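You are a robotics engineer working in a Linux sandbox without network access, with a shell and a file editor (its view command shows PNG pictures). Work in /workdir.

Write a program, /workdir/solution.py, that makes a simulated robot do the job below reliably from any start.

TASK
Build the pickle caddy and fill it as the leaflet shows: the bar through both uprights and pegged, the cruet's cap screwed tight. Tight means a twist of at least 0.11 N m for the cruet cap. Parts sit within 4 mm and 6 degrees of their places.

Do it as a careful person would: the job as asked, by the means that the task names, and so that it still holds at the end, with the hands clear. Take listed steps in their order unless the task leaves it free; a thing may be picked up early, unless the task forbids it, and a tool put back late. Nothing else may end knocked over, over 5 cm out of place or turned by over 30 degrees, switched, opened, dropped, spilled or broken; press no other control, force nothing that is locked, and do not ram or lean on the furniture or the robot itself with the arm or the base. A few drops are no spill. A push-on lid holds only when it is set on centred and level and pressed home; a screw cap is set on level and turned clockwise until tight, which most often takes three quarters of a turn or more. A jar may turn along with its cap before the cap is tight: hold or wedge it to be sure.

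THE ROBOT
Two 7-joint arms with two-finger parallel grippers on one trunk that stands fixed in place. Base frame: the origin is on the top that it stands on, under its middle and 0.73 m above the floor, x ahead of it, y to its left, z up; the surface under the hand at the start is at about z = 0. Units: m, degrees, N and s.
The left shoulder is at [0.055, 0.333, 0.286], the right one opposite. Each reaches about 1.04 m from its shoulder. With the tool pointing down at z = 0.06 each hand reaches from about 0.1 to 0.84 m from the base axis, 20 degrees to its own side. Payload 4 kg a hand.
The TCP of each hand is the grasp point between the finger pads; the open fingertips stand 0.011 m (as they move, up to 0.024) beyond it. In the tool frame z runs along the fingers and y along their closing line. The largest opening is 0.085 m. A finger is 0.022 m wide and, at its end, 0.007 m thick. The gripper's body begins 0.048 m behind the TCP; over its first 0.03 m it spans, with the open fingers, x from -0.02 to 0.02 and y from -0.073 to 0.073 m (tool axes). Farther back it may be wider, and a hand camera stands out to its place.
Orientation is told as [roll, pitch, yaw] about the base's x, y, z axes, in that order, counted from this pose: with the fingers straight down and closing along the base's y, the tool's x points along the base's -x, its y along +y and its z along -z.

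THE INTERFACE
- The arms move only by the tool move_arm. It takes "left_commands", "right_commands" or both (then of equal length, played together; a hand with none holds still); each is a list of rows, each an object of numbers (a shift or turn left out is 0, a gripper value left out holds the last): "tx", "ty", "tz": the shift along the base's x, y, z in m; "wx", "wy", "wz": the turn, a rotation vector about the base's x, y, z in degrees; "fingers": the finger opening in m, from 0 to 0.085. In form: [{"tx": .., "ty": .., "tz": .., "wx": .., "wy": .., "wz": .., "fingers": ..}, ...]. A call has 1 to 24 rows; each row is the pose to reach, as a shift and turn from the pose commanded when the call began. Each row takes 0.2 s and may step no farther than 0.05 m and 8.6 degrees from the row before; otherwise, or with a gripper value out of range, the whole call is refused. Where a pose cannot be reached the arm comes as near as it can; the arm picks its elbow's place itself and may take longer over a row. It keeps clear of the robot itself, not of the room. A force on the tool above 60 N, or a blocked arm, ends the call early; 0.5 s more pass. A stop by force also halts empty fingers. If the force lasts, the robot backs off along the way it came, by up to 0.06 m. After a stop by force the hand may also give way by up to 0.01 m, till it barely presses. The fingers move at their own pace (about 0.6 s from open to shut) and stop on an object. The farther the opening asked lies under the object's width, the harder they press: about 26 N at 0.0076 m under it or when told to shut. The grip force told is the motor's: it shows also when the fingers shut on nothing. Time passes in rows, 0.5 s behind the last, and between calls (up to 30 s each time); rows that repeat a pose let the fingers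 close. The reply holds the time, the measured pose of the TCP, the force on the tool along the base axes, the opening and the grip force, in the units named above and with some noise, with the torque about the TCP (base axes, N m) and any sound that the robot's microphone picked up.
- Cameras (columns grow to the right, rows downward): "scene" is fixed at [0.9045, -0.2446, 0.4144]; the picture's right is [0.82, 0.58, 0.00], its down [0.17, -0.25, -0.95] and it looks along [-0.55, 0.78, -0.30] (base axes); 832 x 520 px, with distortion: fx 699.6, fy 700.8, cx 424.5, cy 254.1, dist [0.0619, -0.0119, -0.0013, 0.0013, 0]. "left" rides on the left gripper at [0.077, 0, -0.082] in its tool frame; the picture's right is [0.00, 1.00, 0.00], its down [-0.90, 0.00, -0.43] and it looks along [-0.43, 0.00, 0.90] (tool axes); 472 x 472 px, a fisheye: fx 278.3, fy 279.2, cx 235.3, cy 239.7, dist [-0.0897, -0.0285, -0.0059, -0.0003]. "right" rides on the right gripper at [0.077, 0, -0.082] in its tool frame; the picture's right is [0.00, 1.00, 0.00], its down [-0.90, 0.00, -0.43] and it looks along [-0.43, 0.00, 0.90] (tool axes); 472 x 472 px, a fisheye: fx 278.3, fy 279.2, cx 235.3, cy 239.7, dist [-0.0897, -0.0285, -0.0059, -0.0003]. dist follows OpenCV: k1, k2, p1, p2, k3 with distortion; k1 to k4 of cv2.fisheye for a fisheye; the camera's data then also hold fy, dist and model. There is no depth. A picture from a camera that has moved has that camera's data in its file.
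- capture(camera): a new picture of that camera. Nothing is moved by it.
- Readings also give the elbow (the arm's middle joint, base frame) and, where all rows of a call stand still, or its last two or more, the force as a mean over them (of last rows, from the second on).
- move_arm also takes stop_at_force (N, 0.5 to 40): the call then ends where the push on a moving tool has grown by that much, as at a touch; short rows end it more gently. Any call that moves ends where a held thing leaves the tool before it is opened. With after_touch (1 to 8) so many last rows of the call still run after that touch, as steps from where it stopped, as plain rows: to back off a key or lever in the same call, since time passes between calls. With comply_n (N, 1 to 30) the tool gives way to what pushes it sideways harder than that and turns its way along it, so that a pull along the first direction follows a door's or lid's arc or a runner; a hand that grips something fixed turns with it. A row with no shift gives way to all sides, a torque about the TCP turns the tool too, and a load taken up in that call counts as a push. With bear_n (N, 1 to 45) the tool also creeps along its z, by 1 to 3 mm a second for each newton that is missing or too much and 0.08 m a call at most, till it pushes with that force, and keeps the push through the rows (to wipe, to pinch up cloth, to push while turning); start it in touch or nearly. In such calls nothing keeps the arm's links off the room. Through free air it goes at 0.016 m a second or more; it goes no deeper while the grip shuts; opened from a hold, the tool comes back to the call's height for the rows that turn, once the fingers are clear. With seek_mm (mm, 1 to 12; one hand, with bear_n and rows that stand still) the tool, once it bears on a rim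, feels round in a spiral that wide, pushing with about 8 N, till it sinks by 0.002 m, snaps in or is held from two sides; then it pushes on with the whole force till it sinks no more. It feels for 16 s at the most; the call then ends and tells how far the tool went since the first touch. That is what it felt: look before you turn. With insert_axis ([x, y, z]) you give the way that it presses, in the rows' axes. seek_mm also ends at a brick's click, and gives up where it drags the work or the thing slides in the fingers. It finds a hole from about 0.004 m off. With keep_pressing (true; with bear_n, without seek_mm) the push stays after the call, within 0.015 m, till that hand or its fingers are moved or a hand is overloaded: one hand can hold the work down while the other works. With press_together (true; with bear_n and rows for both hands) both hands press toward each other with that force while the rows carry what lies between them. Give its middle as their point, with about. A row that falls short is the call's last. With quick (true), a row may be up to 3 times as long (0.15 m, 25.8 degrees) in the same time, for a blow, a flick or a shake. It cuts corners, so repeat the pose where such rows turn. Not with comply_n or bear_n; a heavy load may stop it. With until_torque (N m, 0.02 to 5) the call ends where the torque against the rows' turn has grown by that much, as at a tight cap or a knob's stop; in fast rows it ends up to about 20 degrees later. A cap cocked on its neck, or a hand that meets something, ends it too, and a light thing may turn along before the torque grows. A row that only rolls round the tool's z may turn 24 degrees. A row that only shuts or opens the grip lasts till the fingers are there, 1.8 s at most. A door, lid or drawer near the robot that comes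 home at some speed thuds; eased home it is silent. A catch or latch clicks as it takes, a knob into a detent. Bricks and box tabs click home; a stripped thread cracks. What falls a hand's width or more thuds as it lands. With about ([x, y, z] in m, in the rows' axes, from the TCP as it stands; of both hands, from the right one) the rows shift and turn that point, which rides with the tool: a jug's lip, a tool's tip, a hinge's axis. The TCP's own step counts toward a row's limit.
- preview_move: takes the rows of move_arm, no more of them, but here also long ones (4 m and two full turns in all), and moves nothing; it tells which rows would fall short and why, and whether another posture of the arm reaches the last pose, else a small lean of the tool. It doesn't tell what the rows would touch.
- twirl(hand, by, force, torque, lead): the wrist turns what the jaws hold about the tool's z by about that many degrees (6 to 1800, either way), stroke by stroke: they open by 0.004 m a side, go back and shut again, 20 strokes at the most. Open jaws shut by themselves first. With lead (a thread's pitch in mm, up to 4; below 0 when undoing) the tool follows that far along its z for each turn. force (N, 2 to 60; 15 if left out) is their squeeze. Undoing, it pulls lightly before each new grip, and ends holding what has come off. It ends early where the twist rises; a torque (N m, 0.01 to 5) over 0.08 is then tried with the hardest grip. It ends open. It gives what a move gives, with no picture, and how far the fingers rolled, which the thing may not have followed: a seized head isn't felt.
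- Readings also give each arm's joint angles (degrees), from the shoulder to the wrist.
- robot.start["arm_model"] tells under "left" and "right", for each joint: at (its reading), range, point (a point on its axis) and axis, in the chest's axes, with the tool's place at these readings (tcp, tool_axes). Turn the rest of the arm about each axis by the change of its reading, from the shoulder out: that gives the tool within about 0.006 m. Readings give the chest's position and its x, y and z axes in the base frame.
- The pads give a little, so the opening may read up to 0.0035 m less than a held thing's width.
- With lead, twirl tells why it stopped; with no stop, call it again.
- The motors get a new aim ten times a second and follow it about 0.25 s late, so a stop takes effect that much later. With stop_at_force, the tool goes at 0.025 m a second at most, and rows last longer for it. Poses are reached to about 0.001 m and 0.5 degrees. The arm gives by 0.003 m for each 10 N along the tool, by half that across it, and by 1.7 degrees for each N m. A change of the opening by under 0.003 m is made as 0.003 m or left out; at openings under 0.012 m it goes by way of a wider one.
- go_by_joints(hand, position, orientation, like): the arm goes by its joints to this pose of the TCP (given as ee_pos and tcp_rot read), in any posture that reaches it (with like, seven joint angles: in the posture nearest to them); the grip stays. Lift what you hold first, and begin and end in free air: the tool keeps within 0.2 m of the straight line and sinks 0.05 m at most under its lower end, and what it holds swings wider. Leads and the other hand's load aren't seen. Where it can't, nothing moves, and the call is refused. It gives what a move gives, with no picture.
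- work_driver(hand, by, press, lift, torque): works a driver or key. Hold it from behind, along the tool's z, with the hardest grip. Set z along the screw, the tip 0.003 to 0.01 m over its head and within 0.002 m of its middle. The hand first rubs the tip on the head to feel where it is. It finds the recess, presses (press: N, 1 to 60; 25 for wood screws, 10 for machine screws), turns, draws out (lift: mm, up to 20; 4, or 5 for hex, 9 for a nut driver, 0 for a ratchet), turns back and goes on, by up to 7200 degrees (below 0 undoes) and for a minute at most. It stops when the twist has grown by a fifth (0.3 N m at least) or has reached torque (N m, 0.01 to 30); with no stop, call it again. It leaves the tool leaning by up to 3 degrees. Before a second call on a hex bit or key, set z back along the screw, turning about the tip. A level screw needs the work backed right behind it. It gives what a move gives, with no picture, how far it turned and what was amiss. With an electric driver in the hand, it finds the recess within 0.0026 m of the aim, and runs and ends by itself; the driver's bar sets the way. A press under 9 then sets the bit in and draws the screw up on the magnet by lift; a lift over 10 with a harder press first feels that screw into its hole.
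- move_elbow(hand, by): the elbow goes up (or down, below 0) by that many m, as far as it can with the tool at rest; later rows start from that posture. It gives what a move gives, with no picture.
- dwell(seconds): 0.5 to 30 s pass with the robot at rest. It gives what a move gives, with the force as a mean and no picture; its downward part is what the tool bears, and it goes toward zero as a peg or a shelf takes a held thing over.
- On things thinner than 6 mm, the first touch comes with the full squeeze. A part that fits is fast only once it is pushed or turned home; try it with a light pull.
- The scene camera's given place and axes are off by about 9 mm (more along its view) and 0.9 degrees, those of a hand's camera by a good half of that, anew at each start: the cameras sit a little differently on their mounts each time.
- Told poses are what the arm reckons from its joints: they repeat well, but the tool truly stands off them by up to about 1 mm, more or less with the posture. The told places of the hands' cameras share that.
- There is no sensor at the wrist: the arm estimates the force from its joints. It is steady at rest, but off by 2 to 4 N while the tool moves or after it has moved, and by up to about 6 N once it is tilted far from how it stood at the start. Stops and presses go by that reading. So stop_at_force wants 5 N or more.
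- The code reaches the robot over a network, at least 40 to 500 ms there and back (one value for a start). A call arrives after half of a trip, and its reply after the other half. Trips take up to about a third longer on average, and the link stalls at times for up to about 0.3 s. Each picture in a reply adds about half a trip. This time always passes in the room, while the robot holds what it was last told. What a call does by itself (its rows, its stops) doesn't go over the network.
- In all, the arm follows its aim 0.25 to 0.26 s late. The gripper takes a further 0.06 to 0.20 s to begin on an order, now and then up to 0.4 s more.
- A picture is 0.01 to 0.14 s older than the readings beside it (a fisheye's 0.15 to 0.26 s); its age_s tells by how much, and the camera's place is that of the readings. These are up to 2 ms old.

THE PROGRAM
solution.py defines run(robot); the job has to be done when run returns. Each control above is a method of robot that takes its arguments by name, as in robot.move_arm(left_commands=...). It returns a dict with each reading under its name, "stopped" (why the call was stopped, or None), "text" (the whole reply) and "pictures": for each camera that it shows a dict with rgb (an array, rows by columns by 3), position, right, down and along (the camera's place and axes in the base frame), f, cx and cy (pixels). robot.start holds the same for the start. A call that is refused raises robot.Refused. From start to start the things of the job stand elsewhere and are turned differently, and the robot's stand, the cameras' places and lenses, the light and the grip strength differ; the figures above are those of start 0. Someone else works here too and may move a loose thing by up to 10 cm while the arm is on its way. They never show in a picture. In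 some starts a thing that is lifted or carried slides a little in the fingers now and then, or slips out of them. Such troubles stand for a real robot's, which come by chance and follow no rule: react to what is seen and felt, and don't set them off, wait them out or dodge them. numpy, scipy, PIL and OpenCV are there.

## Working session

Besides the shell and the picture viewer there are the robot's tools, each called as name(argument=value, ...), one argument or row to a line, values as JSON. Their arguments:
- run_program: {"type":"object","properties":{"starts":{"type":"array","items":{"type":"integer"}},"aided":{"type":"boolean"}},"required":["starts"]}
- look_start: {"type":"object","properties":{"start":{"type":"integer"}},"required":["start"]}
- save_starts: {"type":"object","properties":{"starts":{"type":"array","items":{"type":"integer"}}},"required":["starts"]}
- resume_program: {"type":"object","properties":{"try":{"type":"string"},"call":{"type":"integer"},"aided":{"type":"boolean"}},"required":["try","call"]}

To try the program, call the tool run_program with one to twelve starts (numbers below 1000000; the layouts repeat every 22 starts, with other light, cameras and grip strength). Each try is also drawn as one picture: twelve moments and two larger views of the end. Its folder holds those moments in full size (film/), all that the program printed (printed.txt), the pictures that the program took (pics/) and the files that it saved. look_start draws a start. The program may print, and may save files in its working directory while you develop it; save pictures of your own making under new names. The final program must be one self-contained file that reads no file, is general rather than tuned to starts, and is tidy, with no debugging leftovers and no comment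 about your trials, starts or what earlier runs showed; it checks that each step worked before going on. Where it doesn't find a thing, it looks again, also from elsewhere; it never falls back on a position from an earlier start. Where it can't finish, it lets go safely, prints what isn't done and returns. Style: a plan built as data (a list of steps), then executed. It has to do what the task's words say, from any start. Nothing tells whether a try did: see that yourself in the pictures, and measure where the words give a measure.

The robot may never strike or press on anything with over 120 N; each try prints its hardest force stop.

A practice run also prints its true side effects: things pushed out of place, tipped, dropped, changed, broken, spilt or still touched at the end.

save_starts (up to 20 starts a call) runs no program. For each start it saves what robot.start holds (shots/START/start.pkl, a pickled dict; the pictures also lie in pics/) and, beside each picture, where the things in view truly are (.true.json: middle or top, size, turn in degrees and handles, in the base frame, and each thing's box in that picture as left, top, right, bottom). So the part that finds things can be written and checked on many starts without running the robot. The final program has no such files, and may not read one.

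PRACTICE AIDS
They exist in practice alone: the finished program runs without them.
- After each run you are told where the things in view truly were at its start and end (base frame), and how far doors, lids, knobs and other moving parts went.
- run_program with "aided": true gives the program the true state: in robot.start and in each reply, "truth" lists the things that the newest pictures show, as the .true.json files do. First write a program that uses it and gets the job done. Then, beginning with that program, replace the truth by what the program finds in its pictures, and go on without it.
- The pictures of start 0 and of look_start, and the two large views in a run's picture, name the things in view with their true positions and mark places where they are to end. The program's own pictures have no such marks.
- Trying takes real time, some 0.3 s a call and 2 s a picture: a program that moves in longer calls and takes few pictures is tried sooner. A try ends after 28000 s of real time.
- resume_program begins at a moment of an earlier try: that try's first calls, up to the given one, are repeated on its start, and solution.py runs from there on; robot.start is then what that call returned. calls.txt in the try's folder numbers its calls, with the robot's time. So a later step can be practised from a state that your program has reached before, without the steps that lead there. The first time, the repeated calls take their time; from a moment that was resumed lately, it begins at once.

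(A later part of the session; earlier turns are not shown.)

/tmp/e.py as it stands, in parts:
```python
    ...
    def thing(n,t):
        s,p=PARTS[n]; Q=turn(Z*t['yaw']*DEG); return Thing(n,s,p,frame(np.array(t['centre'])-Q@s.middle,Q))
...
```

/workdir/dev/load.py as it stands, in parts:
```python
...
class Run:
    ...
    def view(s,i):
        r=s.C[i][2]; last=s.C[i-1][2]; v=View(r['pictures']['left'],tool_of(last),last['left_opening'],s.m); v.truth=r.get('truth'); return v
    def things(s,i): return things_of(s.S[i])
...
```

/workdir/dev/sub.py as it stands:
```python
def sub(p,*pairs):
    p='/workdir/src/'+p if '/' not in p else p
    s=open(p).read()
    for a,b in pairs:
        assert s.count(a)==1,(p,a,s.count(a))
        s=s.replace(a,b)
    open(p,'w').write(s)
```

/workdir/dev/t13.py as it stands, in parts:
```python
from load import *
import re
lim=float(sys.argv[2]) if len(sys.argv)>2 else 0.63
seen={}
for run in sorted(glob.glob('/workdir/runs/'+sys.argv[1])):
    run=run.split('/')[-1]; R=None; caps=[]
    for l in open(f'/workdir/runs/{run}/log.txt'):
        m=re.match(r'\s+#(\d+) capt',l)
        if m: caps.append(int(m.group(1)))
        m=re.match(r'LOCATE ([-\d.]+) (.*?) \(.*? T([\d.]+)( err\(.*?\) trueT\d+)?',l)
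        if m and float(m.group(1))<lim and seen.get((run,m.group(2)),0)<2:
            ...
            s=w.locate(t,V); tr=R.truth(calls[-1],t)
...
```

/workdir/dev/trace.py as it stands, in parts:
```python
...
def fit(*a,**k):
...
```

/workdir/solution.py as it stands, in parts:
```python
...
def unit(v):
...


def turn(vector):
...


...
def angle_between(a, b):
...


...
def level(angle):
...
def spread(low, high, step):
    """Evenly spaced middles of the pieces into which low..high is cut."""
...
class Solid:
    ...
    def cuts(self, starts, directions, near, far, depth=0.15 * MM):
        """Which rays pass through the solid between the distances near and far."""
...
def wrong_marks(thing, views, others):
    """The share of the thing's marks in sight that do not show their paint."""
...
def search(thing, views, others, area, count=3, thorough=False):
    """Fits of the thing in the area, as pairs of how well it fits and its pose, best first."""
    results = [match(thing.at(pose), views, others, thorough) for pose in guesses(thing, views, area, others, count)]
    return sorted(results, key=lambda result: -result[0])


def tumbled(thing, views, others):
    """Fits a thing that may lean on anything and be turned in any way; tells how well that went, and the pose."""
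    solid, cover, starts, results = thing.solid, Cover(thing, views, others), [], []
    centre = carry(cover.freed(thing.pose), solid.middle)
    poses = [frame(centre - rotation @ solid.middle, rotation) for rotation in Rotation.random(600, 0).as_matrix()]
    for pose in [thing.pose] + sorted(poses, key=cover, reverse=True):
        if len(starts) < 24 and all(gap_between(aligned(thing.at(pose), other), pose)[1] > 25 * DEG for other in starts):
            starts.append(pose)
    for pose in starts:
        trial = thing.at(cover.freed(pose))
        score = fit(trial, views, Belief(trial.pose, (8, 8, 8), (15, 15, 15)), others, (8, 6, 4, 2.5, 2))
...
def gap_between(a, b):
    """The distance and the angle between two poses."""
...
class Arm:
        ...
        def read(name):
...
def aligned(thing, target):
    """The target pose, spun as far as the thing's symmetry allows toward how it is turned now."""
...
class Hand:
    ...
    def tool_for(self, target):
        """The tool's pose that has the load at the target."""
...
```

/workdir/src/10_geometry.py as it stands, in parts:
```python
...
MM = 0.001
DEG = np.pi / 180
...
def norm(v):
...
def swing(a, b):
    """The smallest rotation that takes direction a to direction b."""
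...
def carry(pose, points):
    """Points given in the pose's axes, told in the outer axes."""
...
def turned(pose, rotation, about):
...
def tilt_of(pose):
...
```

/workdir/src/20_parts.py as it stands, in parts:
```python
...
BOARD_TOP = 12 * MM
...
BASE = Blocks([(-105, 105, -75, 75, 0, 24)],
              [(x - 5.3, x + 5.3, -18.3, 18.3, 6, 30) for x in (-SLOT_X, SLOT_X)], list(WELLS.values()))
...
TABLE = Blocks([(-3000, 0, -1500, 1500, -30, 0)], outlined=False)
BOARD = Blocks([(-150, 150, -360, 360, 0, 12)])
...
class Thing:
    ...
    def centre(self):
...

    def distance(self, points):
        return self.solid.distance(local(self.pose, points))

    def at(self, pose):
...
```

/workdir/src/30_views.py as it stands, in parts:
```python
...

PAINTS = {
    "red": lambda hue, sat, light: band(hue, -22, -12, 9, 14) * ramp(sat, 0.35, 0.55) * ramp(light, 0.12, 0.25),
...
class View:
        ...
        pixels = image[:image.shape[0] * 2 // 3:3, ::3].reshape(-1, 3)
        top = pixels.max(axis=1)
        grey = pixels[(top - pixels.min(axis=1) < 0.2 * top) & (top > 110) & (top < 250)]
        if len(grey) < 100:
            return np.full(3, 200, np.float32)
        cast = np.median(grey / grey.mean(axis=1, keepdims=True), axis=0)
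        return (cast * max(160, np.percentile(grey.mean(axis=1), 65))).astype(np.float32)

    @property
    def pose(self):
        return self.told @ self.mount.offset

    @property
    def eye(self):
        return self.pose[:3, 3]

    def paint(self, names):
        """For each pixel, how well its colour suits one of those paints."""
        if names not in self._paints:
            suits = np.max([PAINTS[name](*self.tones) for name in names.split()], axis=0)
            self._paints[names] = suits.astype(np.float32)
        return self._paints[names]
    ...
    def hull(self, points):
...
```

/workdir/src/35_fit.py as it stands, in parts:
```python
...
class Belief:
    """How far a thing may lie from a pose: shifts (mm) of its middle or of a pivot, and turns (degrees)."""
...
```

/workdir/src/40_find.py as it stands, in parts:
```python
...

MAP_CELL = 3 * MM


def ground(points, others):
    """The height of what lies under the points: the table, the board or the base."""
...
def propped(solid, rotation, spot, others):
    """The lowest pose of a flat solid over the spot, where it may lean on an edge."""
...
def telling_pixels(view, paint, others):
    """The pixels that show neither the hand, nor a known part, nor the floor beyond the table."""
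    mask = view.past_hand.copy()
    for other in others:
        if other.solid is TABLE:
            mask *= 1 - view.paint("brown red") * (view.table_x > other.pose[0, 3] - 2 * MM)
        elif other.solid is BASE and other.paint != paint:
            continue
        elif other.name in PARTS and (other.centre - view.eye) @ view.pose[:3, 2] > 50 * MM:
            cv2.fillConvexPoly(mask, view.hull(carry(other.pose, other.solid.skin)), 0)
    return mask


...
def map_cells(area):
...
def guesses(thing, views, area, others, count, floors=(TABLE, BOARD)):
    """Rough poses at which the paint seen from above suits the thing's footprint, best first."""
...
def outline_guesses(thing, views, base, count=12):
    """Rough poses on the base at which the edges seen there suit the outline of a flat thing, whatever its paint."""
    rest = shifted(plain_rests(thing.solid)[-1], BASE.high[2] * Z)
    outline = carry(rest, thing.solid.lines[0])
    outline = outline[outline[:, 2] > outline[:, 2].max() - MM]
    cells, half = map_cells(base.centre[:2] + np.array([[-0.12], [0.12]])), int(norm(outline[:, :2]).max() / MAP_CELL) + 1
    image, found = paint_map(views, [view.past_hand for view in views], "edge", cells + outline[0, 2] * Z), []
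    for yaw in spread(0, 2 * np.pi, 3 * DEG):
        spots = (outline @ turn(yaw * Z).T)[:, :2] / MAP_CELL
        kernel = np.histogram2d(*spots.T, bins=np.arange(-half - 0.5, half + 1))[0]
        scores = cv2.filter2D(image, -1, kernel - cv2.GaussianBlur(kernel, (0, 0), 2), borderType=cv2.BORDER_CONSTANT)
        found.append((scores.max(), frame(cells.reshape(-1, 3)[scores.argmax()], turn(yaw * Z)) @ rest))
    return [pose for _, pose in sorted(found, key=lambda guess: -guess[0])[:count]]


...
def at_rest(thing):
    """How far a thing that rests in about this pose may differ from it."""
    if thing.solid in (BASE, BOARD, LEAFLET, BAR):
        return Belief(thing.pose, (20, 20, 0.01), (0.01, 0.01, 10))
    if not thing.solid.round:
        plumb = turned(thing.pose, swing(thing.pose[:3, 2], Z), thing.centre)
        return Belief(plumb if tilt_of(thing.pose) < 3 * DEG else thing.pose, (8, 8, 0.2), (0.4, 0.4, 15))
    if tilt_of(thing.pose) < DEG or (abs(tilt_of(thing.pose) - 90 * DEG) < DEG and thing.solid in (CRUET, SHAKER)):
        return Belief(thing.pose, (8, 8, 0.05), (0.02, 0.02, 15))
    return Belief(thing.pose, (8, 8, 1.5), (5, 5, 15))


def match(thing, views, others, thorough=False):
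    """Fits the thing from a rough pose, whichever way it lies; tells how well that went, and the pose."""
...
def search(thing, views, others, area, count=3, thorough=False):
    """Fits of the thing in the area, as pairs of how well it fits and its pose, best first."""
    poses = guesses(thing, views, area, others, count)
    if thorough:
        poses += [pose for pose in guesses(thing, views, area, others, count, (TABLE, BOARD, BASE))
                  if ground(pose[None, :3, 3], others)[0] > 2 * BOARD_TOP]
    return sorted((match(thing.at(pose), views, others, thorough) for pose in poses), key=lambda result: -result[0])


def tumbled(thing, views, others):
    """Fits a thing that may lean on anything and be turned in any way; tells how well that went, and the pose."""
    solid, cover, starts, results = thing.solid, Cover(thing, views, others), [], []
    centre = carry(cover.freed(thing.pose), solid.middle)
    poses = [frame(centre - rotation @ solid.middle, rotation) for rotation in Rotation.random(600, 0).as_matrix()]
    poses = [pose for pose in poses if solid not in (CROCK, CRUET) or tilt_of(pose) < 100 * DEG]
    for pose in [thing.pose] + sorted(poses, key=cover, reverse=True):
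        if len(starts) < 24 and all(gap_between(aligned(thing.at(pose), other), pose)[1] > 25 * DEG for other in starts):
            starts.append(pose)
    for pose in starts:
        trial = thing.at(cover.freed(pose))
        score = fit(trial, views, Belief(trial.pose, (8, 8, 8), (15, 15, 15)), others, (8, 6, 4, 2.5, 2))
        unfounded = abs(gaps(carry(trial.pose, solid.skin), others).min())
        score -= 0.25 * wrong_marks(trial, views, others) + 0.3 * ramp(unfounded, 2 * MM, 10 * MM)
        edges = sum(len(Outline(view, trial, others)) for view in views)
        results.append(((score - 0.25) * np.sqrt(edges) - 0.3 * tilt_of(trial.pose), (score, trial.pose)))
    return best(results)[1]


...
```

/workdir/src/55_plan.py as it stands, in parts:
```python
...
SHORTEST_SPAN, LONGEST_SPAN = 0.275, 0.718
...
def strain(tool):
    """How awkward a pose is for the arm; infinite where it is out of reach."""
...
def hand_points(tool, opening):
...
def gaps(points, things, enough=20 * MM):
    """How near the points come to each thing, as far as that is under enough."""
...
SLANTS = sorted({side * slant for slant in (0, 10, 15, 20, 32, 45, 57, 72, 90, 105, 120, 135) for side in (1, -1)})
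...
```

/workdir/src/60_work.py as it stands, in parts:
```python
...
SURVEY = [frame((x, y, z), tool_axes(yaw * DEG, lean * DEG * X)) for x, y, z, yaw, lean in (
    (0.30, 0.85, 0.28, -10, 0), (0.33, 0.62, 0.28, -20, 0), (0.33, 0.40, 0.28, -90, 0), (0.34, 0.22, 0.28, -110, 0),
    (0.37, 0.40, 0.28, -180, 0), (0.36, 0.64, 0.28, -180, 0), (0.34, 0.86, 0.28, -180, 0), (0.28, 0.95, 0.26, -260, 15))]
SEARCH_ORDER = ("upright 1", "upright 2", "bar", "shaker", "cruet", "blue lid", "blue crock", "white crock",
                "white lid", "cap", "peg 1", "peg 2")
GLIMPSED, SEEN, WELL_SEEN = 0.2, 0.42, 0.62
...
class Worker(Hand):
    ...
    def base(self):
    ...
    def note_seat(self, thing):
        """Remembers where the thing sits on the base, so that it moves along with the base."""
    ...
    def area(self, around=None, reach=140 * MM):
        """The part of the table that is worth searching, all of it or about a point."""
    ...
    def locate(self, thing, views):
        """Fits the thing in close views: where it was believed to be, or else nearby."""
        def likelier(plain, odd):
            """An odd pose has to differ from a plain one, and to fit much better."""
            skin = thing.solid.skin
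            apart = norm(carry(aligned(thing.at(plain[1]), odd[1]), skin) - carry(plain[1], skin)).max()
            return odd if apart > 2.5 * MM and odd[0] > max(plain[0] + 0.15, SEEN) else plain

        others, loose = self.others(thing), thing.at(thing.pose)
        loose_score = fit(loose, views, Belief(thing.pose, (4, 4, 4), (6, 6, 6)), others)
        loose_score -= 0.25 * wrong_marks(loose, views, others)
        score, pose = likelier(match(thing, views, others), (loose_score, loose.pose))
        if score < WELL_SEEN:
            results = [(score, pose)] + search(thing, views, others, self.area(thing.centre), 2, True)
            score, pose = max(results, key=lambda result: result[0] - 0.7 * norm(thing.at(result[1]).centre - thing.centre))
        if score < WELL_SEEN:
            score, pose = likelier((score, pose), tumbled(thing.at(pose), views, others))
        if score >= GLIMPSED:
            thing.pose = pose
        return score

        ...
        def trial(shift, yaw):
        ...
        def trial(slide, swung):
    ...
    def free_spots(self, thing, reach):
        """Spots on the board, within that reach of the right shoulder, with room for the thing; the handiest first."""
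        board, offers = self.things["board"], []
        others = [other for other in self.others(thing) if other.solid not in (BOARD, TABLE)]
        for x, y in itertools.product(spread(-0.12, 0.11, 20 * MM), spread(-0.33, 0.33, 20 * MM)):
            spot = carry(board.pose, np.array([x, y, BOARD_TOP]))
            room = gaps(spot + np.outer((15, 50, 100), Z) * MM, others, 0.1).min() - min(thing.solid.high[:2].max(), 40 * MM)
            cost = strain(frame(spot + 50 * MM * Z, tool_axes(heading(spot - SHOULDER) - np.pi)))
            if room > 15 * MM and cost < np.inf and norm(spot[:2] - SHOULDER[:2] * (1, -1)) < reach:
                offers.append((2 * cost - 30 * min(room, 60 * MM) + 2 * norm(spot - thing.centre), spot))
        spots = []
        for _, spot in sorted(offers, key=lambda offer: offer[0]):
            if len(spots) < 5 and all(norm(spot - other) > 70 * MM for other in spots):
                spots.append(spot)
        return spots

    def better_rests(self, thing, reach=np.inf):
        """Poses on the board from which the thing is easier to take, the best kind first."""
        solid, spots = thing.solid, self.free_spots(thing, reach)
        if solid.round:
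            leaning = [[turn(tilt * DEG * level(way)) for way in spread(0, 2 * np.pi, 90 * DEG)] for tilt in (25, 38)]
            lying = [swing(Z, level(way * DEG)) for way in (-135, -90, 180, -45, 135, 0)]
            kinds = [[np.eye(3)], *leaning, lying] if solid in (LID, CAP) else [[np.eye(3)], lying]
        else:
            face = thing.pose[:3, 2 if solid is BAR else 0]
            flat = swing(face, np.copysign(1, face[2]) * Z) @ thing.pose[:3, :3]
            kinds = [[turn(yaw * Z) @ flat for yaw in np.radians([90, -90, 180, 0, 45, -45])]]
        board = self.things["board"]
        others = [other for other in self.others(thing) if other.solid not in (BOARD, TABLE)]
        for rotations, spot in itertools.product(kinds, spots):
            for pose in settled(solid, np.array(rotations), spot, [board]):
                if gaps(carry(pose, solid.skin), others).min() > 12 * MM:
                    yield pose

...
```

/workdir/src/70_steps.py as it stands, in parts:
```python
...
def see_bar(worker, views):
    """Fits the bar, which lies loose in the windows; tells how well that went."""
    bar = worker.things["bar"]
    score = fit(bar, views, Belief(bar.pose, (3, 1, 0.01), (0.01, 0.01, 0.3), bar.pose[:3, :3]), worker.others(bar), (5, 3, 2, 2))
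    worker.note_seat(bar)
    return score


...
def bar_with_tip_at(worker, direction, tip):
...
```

View /tmp/a.png

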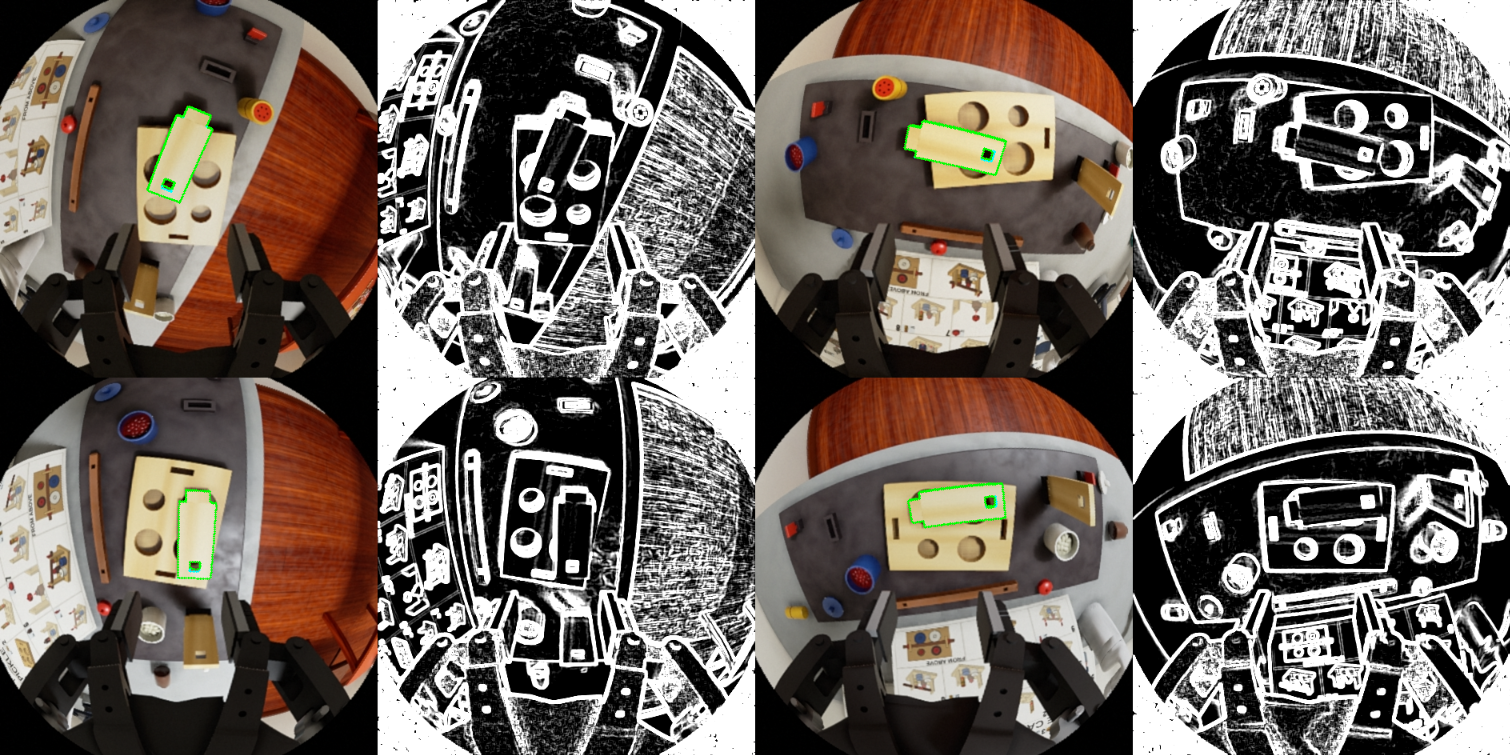

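```bash
cd /workdir/dev && export OMP_NUM_THREADS=1 OPENBLAS_NUM_THREADS=1; python3 - <<'E'
from sub import sub
sub('40_find.py',
("""    poses = guesses(thing, views, area, others, count)
    if thorough:
        poses += [pose for pose in guesses(thing, views, area, others, count, (TABLE, BOARD, BASE))
                  if ground(pose[None, :3, 3], others)[0] > 2 * BOARD_TOP]
    return sorted((match(thing.at(pose), views, others, thorough) for pose in poses), key=lambda result: -result[0])
""","""    results = [match(thing.at(pose), views, others, thorough) for pose in guesses(thing, views, area, others, count)]
    return sorted(results, key=lambda result: -result[0])


def search_base(thing, views, others, base):
    \"\"\"Fits of the thing where it may have come to rest on the base.\"\"\"
    if thing.paint != base.paint:
        poses = guesses(thing, views, base.centre[:2] + BASE_AREA, others, 2, (TABLE, BOARD, BASE))
        return [match(thing.at(pose), views, others, True) for pose in poses if base.distance(pose[None, :3, 3])[0] < 25 * MM]
    middle = thing.solid.skin.mean(axis=0)
    trials = [thing.at(propped(thing.solid, pose[:3, :3], carry(pose, middle), others))
              for pose in outline_guesses(thing, views, base)]
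    return [(fit(trial, views, at_rest(trial), others), trial.pose) for trial in trials]
"""),
("MAP_CELL = 3 * MM\n","MAP_CELL = 3 * MM\nBASE_AREA = np.array([[-0.12], [0.12]])\n"),
("map_cells(base.centre[:2] + np.array([[-0.12], [0.12]]))","map_cells(base.centre[:2] + BASE_AREA)"),
("""    if not thing.solid.round:
        plumb = turned(thing.pose, swing(thing.pose[:3, 2], Z), thing.centre)
        return Belief(plumb if tilt_of(thing.pose) < 3 * DEG else thing.pose, (8, 8, 0.2), (0.4, 0.4, 15))
""","""    if not thing.solid.round and tilt_of(thing.pose) < 3 * DEG:
        return Belief(turned(thing.pose, swing(thing.pose[:3, 2], Z), thing.centre), (8, 8, 0.2), (0.4, 0.4, 15))
    if not thing.solid.round and abs(thing.pose[2, 0]) > np.cos(1.5 * DEG):
        return Belief(thing.pose, (8, 8, 0.2), (0.4, 0.4, 15))
"""))
sub('60_work.py',
("""self.area(thing.centre), 2, True)
""","""self.area(thing.centre), 2, True)
            if norm(thing.centre - self.base.centre) < 0.25:
                results += search_base(thing, views, others, self.base)
"""))
E
(timeout 570 python3 t13.py '027_start3[0-4]' 0.5 > /tmp/o1 2>&1 &  (timeout 280 python3 t13.py '027_start2*' 0.5;  timeout 280 python3 t13.py '027_start3[56]' 0.5) > /tmp/o2 2>&1; wait); cat /tmp/o1 /tmp/o2 | cut -c5-170
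```

```text
start31 [84, 87] upright 2 was 0.14 T0.4  err(3.0 -51.2 112.3) trueT80 | now 0.66 T79.2 [ 0.3  0.  -0.5] 4s
start31 [90, 93] upright 2 was 0.13 T0.4  err(3.0 -51.2 112.3) trueT80 | now 0.66 T79.0 [ 0.4 -0.1 -0.3] 3s
start31 [237, 240] white crock was 0.41 T83.1  err(170.3 81.2 -2.5) trueT0 | now 0.41 T83.1 [170.3  81.2  -2.5] 10s
start31 [243, 246] white crock was 0.44 T99.6  err(169.6 72.4 -7.8) trueT0 | now 0.44 T99.6 [169.6  72.4  -7.8] 14s
start32 [1062, 1065] peg 2 was 0.21 T0.0  err(-1.3 -11.0 -2.0) trueT90 | now 0.71 T90.1 [-0.   0.3 -0.5] 1s
start32 [1094, 1098] peg 2 was 0.15 T0.0  err(6.8 -12.4 -2.0) trueT90 | now 0.54 T90.0 [ 0.2  0.2 -0.5] 5s
start33 [247, 250] blue lid was 0.16 T0.6  err(-0.7 -0.0 28.1) trueT0 | now 0.81 T1.6 [-0.3 -0.7  1. ] 1s
start33 [253, 256] blue lid was 0.13 T0.6  err(-0.7 -0.0 28.1) trueT0 | now 0.82 T2.4 [-0.1 -0.6  1.4] 1s
start34 [106, 109] white crock was 0.45 T79.2  err(130.3 -143.4 -23.4) trueT37 | now 0.53 T48.2 [ 0.  -0.3  0.7] 13s
start34 [112, 115] white crock was 0.40 T94.4  err(142.6 -198.1 -26.4) trueT37 | now 0.40 T94.4 [ 142.6 -198.1  -26.4] 7s
start34 [769, 772] peg 2 was 0.16 T0.3  err(1.1 -0.3 44.1) trueT0 | now 0.71 T0.6 [ 1.  -0.6  0.5] 0s
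start34 [775, 778] peg 2 was 0.17 T0.3  err(1.1 -0.3 44.1) trueT0 | now 0.70 T0.7 [ 1.  -0.2  1.1] 0s
start23 [54, 57] upright 1 was 0.17 T0.1  err(-17.0 28.1 112.1) trueT90 | now 0.68 T90.0 [-1.5 -0.7 -0. ] 3s
start23 [60, 63] upright 1 was 0.20 T0.1  err(-17.0 28.1 112.1) trueT90 | now 0.67 T90.0 [-1.5 -0.4 -0.1] 3s
start23 [389, 392] white crock was 0.34 T82.5  err(23.1 77.5 -12.9) trueT0 | now 0.37 T83.5 [ 23.1  77.8 -12.9] 11s
start23 [395, 398] white crock was 0.32 T92.3  err(22.4 81.2 -11.8) trueT0 | now 0.35 T96.1 [ 20.7  79.6 -11.4] 12s
start23 [702, 705] cruet was 0.29 T90.0  err(291.3 305.6 -0.0) trueT90 | now 0.29 T90.0 [291.3 305.6  -0. ] 7s
start23 [708, 711] cruet was 0.16 T90.0  err(291.3 305.6 -0.0) trueT90 | now 0.16 T90.0 [291.3 305.6 -14. ] 9s
start27 [86, 89] upright 2 was 0.15 T0.3  err(75.5 61.9 -6.0) trueT0 | now 0.31 T89.8 [ 13.1 163.8 -50. ] 10s
start27 [117, 120] upright 2 was 0.17 T1.5  err(-271.6 245.5 -18.0) trueT0 | now 0.17 T1.5 [-271.6  245.5  -18. ] 9s
start27 [501, 504] cap was 0.37 T91.7  err(0.3 -7.8 14.8) trueT77 | now 0.37 T91.7 [ 0.3 -7.8 14.8] 4s
start27 [507, 510] cap was 0.48 T84.1  err(-2.0 -5.1 14.1) trueT77 | now 0.48 T84.1 [-2.  -5.1 14.1] 4s
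start28 [494, 497] peg 1 was 0.17 T0.4  err(23.4 -1.1 31.9) trueT122 | now 0.21 T90.0 [ -75.8   12.5 -126.5] 4s
start28 [500, 503] peg 1 was 0.18 T0.4  err(23.4 -1.1 31.9) trueT122 | now 0.18 T0.4 [ 23.4  -1.1 -12.1] 5s
start29 [392, 395] cap was 0.13 T41.6  err(179.3 -658.7 828.5) trueT133 | now 0.13 T41.6 [ 179.3 -658.7  750.5] 5s
start29 [398, 401] cap was 0.13 T41.6  err(179.3 -658.7 828.5) trueT133 | now 0.13 T41.6 [ 179.3 -658.7  750.5] 7s
start35 [54, 57] upright 1 was 0.17 T0.3  err(1.8 21.9 109.1) trueT90 | now 0.69 T89.9 [ 0.4  0.4 -0.1] 3s
start35 [60, 63] upright 1 was 0.18 T0.3  err(1.8 21.9 109.1) trueT90 | now 0.69 T89.9 [ 0.5  0.3 -0. ] 3s
```

```bash
cd /workdir; for s in 32 34; do awk '/==== STEP cap/,/==== (DONE|FAILED) cap/' runs/027_start$s/log.txt | grep "DROP\|TROUBLE\|====\|LOCATE\|^TAKE cap cost\|SEE_LOAD" | cut -c1-175; done
```

```text
==== STEP cap call 472 t694
LOCATE 0.82 cap (253.2 459.5 26.0) T0.0 err(0.2 -0.5 -0.0) trueT0 sc(81 82 34 31 51 43) cpu1
TAKE cap cost5.9 grip[0, 0, 9] tilt10 roll5>5
SEE_LOAD True slide-0.0 cap (342.6 441.1 51.0) T0.3 err(-0.4 -0.9 0.0) trueT0 inhand(1.1 0.3 29.9)(-9.9 -0.1 -56.4) sc(40 14 17 19 19 9) cpu0
LOCATE 0.83 cap (343.8 442.9 26.0) T0.0 err(-0.2 -0.1 -0.0) trueT0 sc(83 83 29 34 41 41) cpu1
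TAKE cap cost3.5 grip[0, 0, 9] tilt0 roll-6>-9
SEE_LOAD True slide-0.0 cap (343.7 441.8 52.2) T0.5 err(-0.3 -0.2 0.2) trueT1 inhand(-0.9 0.5 29.3)(-0.0 -0.2 -57.3) sc(68) cpu0
LOCATE 0.82 cap (343.2 442.6 26.0) T0.0 err(0.2 -0.4 -0.0) trueT0 sc(81 82 32 27 39 47) cpu1
TAKE cap cost3.5 grip[0, 0, 9] tilt0 roll-5>-9
DROP cap row 2 of 2 (344.0 442.5 67.0)
!!!! TROUBLE the cap slipped out of the fingers
LOCATE 0.80 cap (344.9 441.8 26.0) T0.0 err(-0.1 -0.2 -0.0) trueT0 sc(19 80 31 27 49 50) cpu1
TAKE cap cost3.5 grip[0, 0, 9] tilt0 roll-9>-9
SEE_LOAD True slide0.0 cap (343.6 442.3 51.7) T0.0 err(-0.4 -0.7 0.7) trueT0 inhand(-0.0 0.4 29.2)(0.1 -0.0 -57.3) sc(64) cpu0
LOCATE 0.82 cap (342.6 442.3 26.0) T0.0 err(-0.4 -0.7 -0.0) trueT0 sc(82 82 31 35 47 48) cpu1
TAKE cap cost3.5 grip[0, 0, 9] tilt0 roll-7>-9
SEE_LOAD True slide0.0 cap (342.9 441.7 51.8) T0.4 err(-0.1 -0.3 -0.2) trueT0 inhand(-0.2 0.4 29.4)(-0.0 0.1 -57.3) sc(64) cpu0
LOCATE 0.80 cap (344.2 442.9 26.0) T0.0 err(0.2 -0.1 0.0) trueT0 sc(81 80 26 29 44 47) cpu1
TAKE cap cost3.5 grip[0, 0, 9] tilt0 roll-7>-9
SEE_LOAD True slide-0.0 cap (343.9 442.4 51.6) T0.1 err(-0.1 -0.6 0.6) trueT0 inhand(0.5 0.2 29.0)(-0.0 -0.0 -57.3) sc(64) cpu0
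LOCATE 0.81 cap (343.7 442.7 26.0) T0.0 err(-0.3 -0.3 -0.0) trueT0 sc(82 81 28 24 47 48) cpu0
TAKE cap cost3.5 grip[0, 0, 9] tilt0 roll-7>-9
SEE_LOAD True slide-0.0 cap (343.7 441.7 50.6) T0.9 err(-0.3 -0.3 -0.4) trueT1 inhand(-0.7 0.5 29.8)(0.5 -0.1 -57.3) sc(66) cpu0
LOCATE 0.80 cap (343.4 443.1 26.0) T0.0 err(-0.6 -0.9 -0.0) trueT0 sc(81 80 31 29 44 48) cpu1
!!!! TROUBLE the cap could not be set right
LOCATE 0.80 cap (343.6 443.0 26.0) T0.0 err(-0.4 -1.0 0.0) trueT0 sc(82 80 30 28 43 48) cpu0
TAKE cap cost3.5 grip[0, 0, 9] tilt0 roll-6>-9
SEE_LOAD True slide0.0 cap (343.5 442.0 51.0) T0.5 err(-0.5 -1.0 0.0) trueT1 inhand(0.5 0.5 29.8)(0.2 -0.2 -57.3) sc(63) cpu0
LOCATE 0.79 cap (344.1 442.2 26.0) T0.0 err(0.1 -0.8 0.0) trueT0 sc(79 79 25 31 45 48) cpu0
TAKE cap cost3.5 grip[0, 0, 9] tilt0 roll-6>-9
SEE_LOAD True slide-0.0 cap (343.9 441.4 50.3) T0.8 err(-0.1 -0.6 -0.7) trueT1 inhand(0.1 0.5 30.3)(-0.3 0.2 -57.3) sc(60) cpu0
LOCATE 0.80 cap (343.2 443.3 26.0) T0.0 err(0.2 -0.7 0.0) trueT0 sc(81 80 30 32 46 49) cpu0
TAKE cap cost3.5 grip[0, 0, 9] tilt0 roll-6>-9
SEE_LOAD True slide-0.0 cap (343.6 442.4 51.0) T0.5 err(-0.4 -0.6 0.0) trueT1 inhand(-0.2 0.5 29.2)(-0.2 0.2 -57.3) sc(67) cpu0
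LOCATE 0.81 cap (343.0 442.4 26.0) T0.0 err(-0.0 -0.6 0.0) trueT0 sc(81 81 29 33 40 49) cpu0
TAKE cap cost3.5 grip[0, 0, 9] tilt0 roll-5>-9
SEE_LOAD True slide0.0 cap (344.5 442.3 51.5) T0.4 err(-0.5 -0.7 -0.5) trueT0 inhand(1.0 0.3 29.3)(-0.2 0.1 -57.3) sc(66) cpu0
LOCATE 0.81 cap (343.4 442.4 26.0) T0.0 err(-0.6 -0.6 0.0) trueT0 sc(83 81 26 34 48 50) cpu1
!!!! TROUBLE the cap could not be set right
LOCATE 0.80 cap (343.4 442.3 26.0) T0.0 err(-0.6 -0.7 -0.0) trueT0 sc(81 80 29 36 41 46) cpu1
TAKE cap cost3.5 grip[0, 0, 9] tilt0 roll-8>-9
SEE_LOAD True slide-0.0 cap (343.4 441.6 51.1) T0.1 err(-0.6 -0.4 0.1) trueT0 inhand(-0.5 0.6 30.0)(0.1 0.2 -57.3) sc(61) cpu0
LOCATE 0.81 cap (343.6 442.5 26.0) T0.0 err(-0.4 -0.5 0.0) trueT0 sc(82 81 27 31 51 35) cpu1
TAKE cap cost3.5 grip[0, 0, 9] tilt0 roll-10>-9
SEE_LOAD True slide0.0 cap (343.6 442.3 50.5) T0.0 err(-0.4 -0.7 -0.5) trueT0 inhand(0.5 0.2 29.7)(0.1 -0.0 -57.3) sc(67) cpu0
LOCATE 0.78 cap (343.9 442.4 26.0) T0.0 err(-0.1 -0.6 0.0) trueT0 sc(79 78 29 28 46 49) cpu1
TAKE cap cost3.5 grip[0, 0, 9] tilt0 roll-6>-9
SEE_LOAD True slide-0.0 cap (343.1 441.8 50.7) T0.1 err(0.1 -0.2 -0.3) trueT0 inhand(-0.9 0.4 29.7)(-0.0 0.0 -57.3) sc(68) cpu0
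LOCATE 0.80 cap (343.6 442.8 26.0) T0.0 err(-0.4 -0.2 0.0) trueT0 sc(82 80 24 34 51 44) cpu1
TAKE cap cost3.5 grip[0, 0, 9] tilt0 roll-6>-9
SEE_LOAD True slide0.0 cap (343.5 441.6 50.4) T0.0 err(-0.5 -0.4 -0.6) trueT0 inhand(-0.4 0.6 30.3)(0.1 -0.2 -57.3) sc(67) cpu0
LOCATE 0.81 cap (343.4 442.8 26.0) T0.0 err(-0.6 -0.2 0.0) trueT0 sc(83 81 27 28 47 51) cpu1
!!!! TROUBLE the cap could not be set right
==== FAILED cap t1189
==== STEP cap call 378 t870
LOCATE 0.62 cap (154.2 344.1 12.3) T132.6 err(1.2 0.1 0.3) trueT133 sc(70 47 41 26 40 62) cpu1
LOCATE 0.64 cap (406.0 333.2 28.0) T88.7 err(0.0 -0.8 -0.0) trueT90 sc(66 26 64 28 28 39) cpu1
TAKE cap cost17.4 grip[0, 0, 9] tilt57 roll86>69
DROP cap row 2 of 19 (387.9 340.6 107.9)
!!!! TROUBLE the cap slipped out of the fingers
LOCATE 0.71 cap (403.1 357.6 25.3) T131.7 err(1.1 -0.4 1.3) trueT133 sc(10 8 59 43 71 50) cpu1
LOCATE 0.73 cap (402.6 357.7 24.0) T134.7 err(0.6 -0.3 -0.0) trueT133 sc(73 38 31 30 40 73) cpu1
TAKE cap cost15.9 grip[0, 0, 8] tilt31 roll-66>-14
SEE_LOAD True slide0.0 cap (327.3 470.3 52.7) T90.1 err(1.3 0.3 -0.3) trueT87 inhand(8.8 0.4 15.7)(-55.4 -0.2 14.8) sc(44 10 19 9 5 5) cpu0
LOCATE 0.75 cap (317.1 457.3 24.2) T134.9 err(1.1 -0.7 0.2) trueT133 sc(65 47 36 49 38 37) cpu3
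TAKE cap cost21.7 grip[0, 0, 9] tilt26 roll-62>1
SEE_LOAD True slide-0.1 cap (326.0 469.2 52.7) T90.2 err(1.0 0.2 -0.3) trueT87 inhand(8.5 0.6 16.0)(-49.4 0.1 29.0) sc(61) cpu0
LOCATE 0.71 cap (318.0 457.6 24.1) T134.8 err(1.0 -0.4 0.1) trueT133 sc(57 33 40 43 43 45) cpu2
TAKE cap cost21.8 grip[0, 0, 9] tilt38 roll-74>-14
SEE_LOAD True slide-0.0 cap (326.2 469.2 52.8) T89.8 err(1.2 -0.8 -0.2) trueT88 inhand(9.1 0.6 21.5)(-55.4 -0.0 14.8) sc(65) cpu0
LOCATE 0.68 cap (329.7 466.6 27.5) T89.7 err(0.7 -0.4 -0.5) trueT90 sc(66 18 68 27 31 27) cpu1
TAKE cap cost20.5 grip[0, 0, 9] tilt0 roll-21>-60
SEE_LOAD True slide0.0 cap (329.8 468.4 57.7) T38.5 err(0.8 -0.6 -0.3) trueT39 inhand(7.8 0.6 21.7)(-57.3 -0.2 0.3) sc(32 8 15 10 3 4) cpu0
LOCATE 0.79 cap (319.2 479.7 26.0) T0.0 err(0.2 -0.3 -0.0) trueT0 sc(30 79 30 34 42 44) cpu0
!!!! TROUBLE the cap could not be set right
LOCATE 0.82 cap (319.2 479.8 26.0) T0.0 err(0.2 -0.2 -0.0) trueT0 sc(82 82 27 32 43 49) cpu1
TAKE cap cost2.9 grip[0, 0, 8] tilt0 roll-44>-45
SEE_LOAD True slide0.0 cap (496.0 607.0 127.5) T0.5 err(1.0 -1.0 -0.5) trueT0 inhand(0.1 0.5 26.1)(-0.1 0.1 -57.3) sc(65) cpu0
==== DONE cap t1329
```

```bash
cd /workdir/dev && python3 - <<'E'
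from sub import sub
sub('60_work.py',("for tilt in (25, 38)]","for tilt in (25, 38, 45)]"))
E
cd ..; cat build.sh; awk 'length>120 {print FILENAME":"FNR": "$0}' src/*.py
```

```text
#!/bin/bash
# build.sh [extra files...]: src modules, then extras, into solution.py
cd /workdir; cat src/[0-9]*.py "$@" > solution.py
src/30_views.py:13:     "brown": lambda hue, sat, light: band(hue, 2, 9, 28, 36) * ramp(sat, 0.2, 0.36) * band(light, 0.04, 0.1, 0.75, 0.95),
src/30_views.py:15:     "wood": lambda hue, sat, light: band(hue, 24, 31, 62, 72) * band(sat, 0.1, 0.2, 0.74, 0.86) * ramp(light, 0.2, 0.35),
src/30_views.py:18:     "cream": lambda hue, sat, light: band(hue, 10, 28, 65, 90) * band(sat, 0.03, 0.07, 0.26, 0.34) * ramp(light, 0.3, 0.5),
src/30_views.py:23:     "edge": lambda hue, sat, light: ramp(cv2.morphologyEx(light - sat, cv2.MORPH_GRADIENT, np.ones((3, 3))), 0.03, 0.12),
src/30_views.py:121:             result |= thing.solid.cuts(starts, unit(eye - starts), MM + 2 * margin, norm(eye - starts), 0.15 * MM - margin)
src/40_find.py:171:                     within = cv2.fillConvexPoly(np.zeros_like(paint), view.hull(carry(other.pose, other.solid.skin)), 1) > 0
src/40_find.py:251:     results = [(fit(trial, views, at_rest(trial), others, reaches) - 0.25 * wrong_marks(trial, views, others), trial.pose)
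src/40_find.py:266:         return [match(thing.at(pose), views, others, True) for pose in poses if base.distance(pose[None, :3, 3])[0] < 25 * MM]
src/40_find.py:280:         if len(starts) < 24 and all(gap_between(aligned(thing.at(pose), other), pose)[1] > 25 * DEG for other in starts):
src/55_plan.py:83:         radius = np.clip(values[1], np.sqrt(max(SHORTEST_SPAN ** 2 - height ** 2, 0)), np.sqrt(0.727 ** 2 - height ** 2))
src/55_plan.py:112:             if apart and gaps(sight, others).min() > 8 * MM and gaps(hand_points(tool, opening), others).min() > 16 * MM:
src/55_plan.py:197:             return sum(shift < 20 * MM and angle < 25 * DEG for shift, angle in (gap_between(tool, pose) for pose in avoid))
src/55_plan.py:202:     offers = [(grip.cost + abs(slant) / 9, grip, slant) for grip in grips for slant in SLANTS if abs(slant) <= most_slant]
src/60_work.py:8:     (0.37, 0.40, 0.28, -180, 0), (0.36, 0.64, 0.28, -180, 0), (0.34, 0.86, 0.28, -180, 0), (0.28, 0.95, 0.26, -260, 15))]
src/60_work.py:56:         loose = [thing for thing in self.others(self.load) if thing.name in SEARCH_ORDER and thing.name not in self.seats]
src/60_work.py:123:             score, pose = max(results, key=lambda result: result[0] - 0.7 * norm(thing.at(result[1]).centre - thing.centre))
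src/60_work.py:203:             belief = Belief(thing.pose, (0.03, 1, 3) if slide else (1, 1, 0.03), (0.03, 3 if swung else 0.03, 0.1), axes, pinch)
src/60_work.py:244:             room = gaps(spot + np.outer((15, 50, 100), Z) * MM, others, 0.1).min() - min(thing.solid.high[:2].max(), 40 * MM)
src/60_work.py:258:             leaning = [[turn(tilt * DEG * level(way)) for way in spread(0, 2 * np.pi, 90 * DEG)] for tilt in (25, 38, 45)]
src/60_work.py:306:             return norm(thing.at(pose).centre - thing.centre) > 60 * MM or angle_between(pose[:3, 2], thing.pose[:3, 2]) > 60 * DEG
src/70_steps.py:26:     score = fit(bar, views, Belief(bar.pose, (3, 1, 0.01), (0.01, 0.01, 0.3), bar.pose[:3, :3]), worker.others(bar), (5, 3, 2, 2))
src/70_steps.py:68:     return score >= 0.33 and norm(seen.centre - thing.centre) < 3 * MM and gap_between(seen.pose, thing.pose)[1] < 5 * DEG
src/70_steps.py:110:     costs = np.array([strain(tool) if gaps(hand_points(tool, 42 * MM), others).min() > 3 * MM else np.inf for tool in tools])
src/70_steps.py:209:         before, near, within = (worker.tool_for(turned(bar_with_tip_at(worker, direction, face + depth * MM), nudge, pivot[:3, 3]))
```

```bash
cd /workdir/dev && export OMP_NUM_THREADS=1 OPENBLAS_NUM_THREADS=1; python3 - <<'E'
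from sub import sub
import re
s=open('/workdir/src/30_views.py').read()
a=s.index('PAINTS = {'); b=s.index('}\n',a)
t=s[a:b].replace('lambda hue, sat, light:','lambda h, s, v:')
t=re.sub(r'\bhue\b','h',t); t=re.sub(r'\bsat\b','s',t); t=re.sub(r'\blight\b','v',t)
s=s[:a]+'# How well a pixel suits each paint, by its hue (degrees), saturation and value.\n'+t+s[b:]
open('/workdir/src/30_views.py','w').write(s)
sub('30_views.py',("""            result |= thing.solid.cuts(starts, unit(eye - starts), MM + 2 * margin, norm(eye - starts), 0.15 * MM - margin)
""","""            sights = eye - starts
            result |= thing.solid.cuts(starts, unit(sights), MM + 2 * margin, norm(sights), 0.15 * MM - margin)
"""))
sub('20_parts.py',("""    def distance(self, points):
        return self.solid""","""    @property
    def skin(self):
        return carry(self.pose, self.solid.skin)

    def distance(self, points):
        return self.solid"""))
sub('40_find.py',
("np.zeros_like(paint), view.hull(carry(other.pose, other.solid.skin)), 1)","np.zeros_like(paint), view.hull(other.skin), 1)"),
("mask, view.hull(carry(other.pose, other.solid.skin)), 0)","mask, view.hull(other.skin), 0)"),
("gaps(carry(trial.pose, solid.skin), others)","gaps(trial.skin, others)"),
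("""    results = [(fit(trial, views, at_rest(trial), others, reaches) - 0.25 * wrong_marks(trial, views, others), trial.pose)
               for trial in trials]
""","""    results = [(fit(trial, views, at_rest(trial), others, reaches) - 0.25 * wrong_marks(trial, views, others),
                trial.pose) for trial in trials]
"""),
("""        return [match(thing.at(pose), views, others, True) for pose in poses if base.distance(pose[None, :3, 3])[0] < 25 * MM]
""","""        poses = [pose for pose in poses if base.distance(pose[:3, 3]) < 25 * MM]
        return [match(thing.at(pose), views, others, True) for pose in poses]
"""),
("""        if len(starts) < 24 and all(gap_between(aligned(thing.at(pose), other), pose)[1] > 25 * DEG for other in starts):
""","""        angles = (gap_between(aligned(thing.at(pose), other), pose)[1] for other in starts)
        if len(starts) < 24 and all(angle > 25 * DEG for angle in angles):
"""))
sub('55_plan.py',
("""        radius = np.clip(values[1], np.sqrt(max(SHORTEST_SPAN ** 2 - height ** 2, 0)), np.sqrt(0.727 ** 2 - height ** 2))
""","""        radius = np.clip(values[1], *np.sqrt(np.maximum(np.square([SHORTEST_SPAN, 0.727]) - height ** 2, 0)))
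"""),
("""            if apart and gaps(sight, others).min() > 8 * MM and gaps(hand_points(tool, opening), others).min() > 16 * MM:
""","""            in_sight = apart and gaps(sight, others).min() > 8 * MM
            if in_sight and gaps(hand_points(tool, opening), others).min() > 16 * MM:
"""),
("""            return sum(shift < 20 * MM and angle < 25 * DEG for shift, angle in (gap_between(tool, pose) for pose in avoid))
""","""            return sum(all(np.less(gap_between(tool, pose), (20 * MM, 25 * DEG))) for pose in avoid)
"""),
("""    offers = [(grip.cost + abs(slant) / 9, grip, slant) for grip in grips for slant in SLANTS if abs(slant) <= most_slant]
""","""    slants = [slant for slant in SLANTS if abs(slant) <= most_slant]
    offers = [(grip.cost + abs(slant) / 9, grip, slant) for grip in grips for slant in slants]
"""))
sub('60_work.py',
("""    (0.30, 0.85, 0.28, -10, 0), (0.33, 0.62, 0.28, -20, 0), (0.33, 0.40, 0.28, -90, 0), (0.34, 0.22, 0.28, -110, 0),
    (0.37, 0.40, 0.28, -180, 0), (0.36, 0.64, 0.28, -180, 0), (0.34, 0.86, 0.28, -180, 0), (0.28, 0.95, 0.26, -260, 15))]
""","""    (0.30, 0.85, 0.28, -10, 0), (0.33, 0.62, 0.28, -20, 0), (0.33, 0.40, 0.28, -90, 0),
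    (0.34, 0.22, 0.28, -110, 0), (0.37, 0.40, 0.28, -180, 0), (0.36, 0.64, 0.28, -180, 0),
    (0.34, 0.86, 0.28, -180, 0), (0.28, 0.95, 0.26, -260, 15))]
"""),
("""        loose = [thing for thing in self.others(self.load) if thing.name in SEARCH_ORDER and thing.name not in self.seats]
""","""        loose = [thing for thing in self.others(self.load) if thing.name in set(SEARCH_ORDER) - set(self.seats)]
"""),
("""            score, pose = max(results, key=lambda result: result[0] - 0.7 * norm(thing.at(result[1]).centre - thing.centre))
""","""            score, pose = max(results, key=lambda found: found[0] - 0.7 * distance(found[1]))
"""),
("""        others, loose = self.others(thing), thing.at(thing.pose)
""","""        def distance(pose):
            return norm(thing.at(pose).centre - thing.centre)

        others, loose = self.others(thing), thing.at(thing.pose)
"""),
("""            belief = Belief(thing.pose, (0.03, 1, 3) if slide else (1, 1, 0.03), (0.03, 3 if swung else 0.03, 0.1), axes, pinch)
""","""            shifts, turns = (0.03, 1, 3) if slide else (1, 1, 0.03), (0.03, 3 if swung else 0.03, 0.1)
            belief = Belief(thing.pose, shifts, turns, axes, pinch)
"""),
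("""            room = gaps(spot + np.outer((15, 50, 100), Z) * MM, others, 0.1).min() - min(thing.solid.high[:2].max(), 40 * MM)
""","""            room = gaps(spot + np.outer((15, 50, 100), Z) * MM, others, 0.1).min() - half_width
"""),
("""        board, offers = self.things["board"], []
""","""        board, half_width, offers = self.things["board"], min(thing.solid.high[:2].max(), 40 * MM), []
"""),
("""            leaning = [[turn(tilt * DEG * level(way)) for way in spread(0, 2 * np.pi, 90 * DEG)] for tilt in (25, 38, 45)]
""","""            leaning = [[turn(tilt * DEG * level(way * DEG)) for way in range(45, 360, 90)] for tilt in (25, 38, 45)]
"""),
("""            return norm(thing.at(pose).centre - thing.centre) > 60 * MM or angle_between(pose[:3, 2], thing.pose[:3, 2]) > 60 * DEG
""","""            shift, angle = thing.at(pose).centre - thing.centre, angle_between(pose[:3, 2], thing.pose[:3, 2])
            return norm(shift) > 60 * MM or angle > 60 * DEG
"""))
sub('70_steps.py',
("""    score = fit(bar, views, Belief(bar.pose, (3, 1, 0.01), (0.01, 0.01, 0.3), bar.pose[:3, :3]), worker.others(bar), (5, 3, 2, 2))
    worker.note_seat(bar)
    return score
""","""    belief = Belief(bar.pose, (3, 1, 0.01), (0.01, 0.01, 0.3), bar.pose[:3, :3])
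    fit(bar, views, belief, worker.others(bar), (5, 3, 2, 2))
    worker.note_seat(bar)
"""),
("in the windows; tells how well that went.","in the windows."),
("""    return score >= 0.33 and norm(seen.centre - thing.centre) < 3 * MM and gap_between(seen.pose, thing.pose)[1] < 5 * DEG
""","""    distance, angle = norm(seen.centre - thing.centre), gap_between(seen.pose, thing.pose)[1]
    return score >= 0.33 and distance < 3 * MM and angle < 5 * DEG
"""),
("""    costs = np.array([strain(tool) if gaps(hand_points(tool, 42 * MM), others).min() > 3 * MM else np.inf for tool in tools])
""","""    costs = [strain(tool) if gaps(hand_points(tool, 42 * MM), others).min() > 3 * MM else np.inf for tool in tools]
"""),
("""        before, near, within = (worker.tool_for(turned(bar_with_tip_at(worker, direction, face + depth * MM), nudge, pivot[:3, 3]))
                                for depth in (-6, -3, 16))
""","""        bars = [bar_with_tip_at(worker, direction, face + depth * MM) for depth in (-6, -3, 16)]
        before, near, within = (worker.tool_for(turned(bar, nudge, pivot[:3, 3])) for bar in bars)
"""))
E
cd ..; awk 'length>120 {print FILENAME":"FNR": "$0}' src/*.py; grep -n "see_bar" src/*.py; sed -n 1,28p src/30_views.py; ./build.sh; python3 -m pyflakes solution.py 2>&1 | head; cd dev; timeout 200 python3 t13.py '027_start34' 0.46 | head -2;  timeout 200 python3 t11.py 024_start12
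```

```text
src/70_steps.py:23:def see_bar(worker, views):
src/70_steps.py:36:        see_bar(worker, [view])
# ---------------------------------------------------------------- pictures

def ramp(value, zero, one):
    return np.clip((value - zero) / (one - zero), 0, 1)


def band(value, a, b, c, d):
    return ramp(value, a, b) * ramp(value, d, c)


# How well a pixel suits each paint, by its hue (degrees), saturation and value.
PAINTS = {
    "red": lambda h, s, v: band(h, -22, -12, 9, 14) * ramp(s, 0.35, 0.55) * ramp(v, 0.12, 0.25),
    "brown": lambda h, s, v: band(h, 2, 9, 28, 36) * ramp(s, 0.2, 0.36) * band(v, 0.04, 0.1, 0.75, 0.95),
    "teak": lambda h, s, v: band(h, 8, 14, 30, 35) * ramp(s, 0.28, 0.42) * ramp(v, 0.15, 0.3),
    "wood": lambda h, s, v: band(h, 24, 31, 62, 72) * band(s, 0.1, 0.2, 0.74, 0.86) * ramp(v, 0.2, 0.35),
    "yellow": lambda h, s, v: band(h, 28, 36, 60, 70) * ramp(s, 0.58, 0.72) * ramp(v, 0.15, 0.3),
    "blue": lambda h, s, v: band(h, -165, -152, -122, -108) * ramp(s, 0.25, 0.42) * ramp(v, 0.05, 0.12),
    "cream": lambda h, s, v: band(h, 10, 28, 65, 90) * band(s, 0.03, 0.07, 0.26, 0.34) * ramp(v, 0.3, 0.5),
    "white": lambda h, s, v: ramp(s, 0.18, 0.11) * ramp(v, 0.85, 1.2),
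    "grey": lambda h, s, v: ramp(s, 0.4, 0.25),
    "dark": lambda h, s, v: ramp(v, 0.45, 0.25),
    "black": lambda h, s, v: ramp(s, 0.45, 0.3) * ramp(v, 0.75, 0.55),
    "edge": lambda h, s, v: ramp(cv2.morphologyEx(v - s, cv2.MORPH_GRADIENT, np.ones((3, 3))), 0.03, 0.12),
}


class Mount:
python3.13: No module named pyflakes
027_start34 [106, 109] white crock was 0.45 T79.2  err(130.3 -143.4 -23.4) trueT37 | now 0.53 T48.2 [ 0.  -0.3  0.7] 8s
027_start34 [112, 115] white crock was 0.40 T94.4  err(142.6 -198.1 -26.4) trueT37 | now 0.40 T94.4 [ 142.6 -198.1  -26.4] 6s
024_start12 ('154.8 344.2 12.7', '131.8') [155. 344.  13.] 132 axis [ 0.1   0.74 -0.67]
   helper cost 26.7 (0, 0, 8) 5.5 tcp [160. 337.  34.] wrist [264. 285. 320.] roll -10 goal tilt 90 1.9s
   left cost 25.2 (0, 0, 9) 3 tcp [161. 353.  31.] wrist [269. 539. 253.] roll -32 goal tilt 38 2.3sTraceback (most recent call last):
  File "/workdir/dev/t13.py", line 16, in <module>
    print(run,calls,name,'was',m.group(1),'T'+m.group(3),m.group(4),'| now %.2f'%s,'T%.1f'%(tilt_of(t.pose)/DEG),tr and np.round((t.centre-tr['centre'])*1e3,1),'%.0fs'%(time.time()-t0),flush=True)
    ~~~~~^^^^^^^^^^^^^^^^^^^^^^^^^^^^^^^^^^^^^^^^^^^^^^^^^^^^^^^^^^^^^^^^^^^^^^^^^^^^^^^^^^^^^^^^^^^^^^^^^^^^^^^^^^^^^^^^^^^^^^^^^^^^^^^^^^^^^^^^^^^^^^^^^^^^^^^^^^^^^^^^^^^^^^^^^^^^^^^^^^^^^^^^^^^
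BrokenPipeError: [Errno 32] Broken pipe
Exception ignored on flushing sys.stdout:
BrokenPipeError: [Errno 32] Broken pipe
```

```bash
cd /workdir && ./build.sh dev/trace.py && python3 -c "import ast;ast.parse(open('solution.py').read())"
```

```text
(no output)
```

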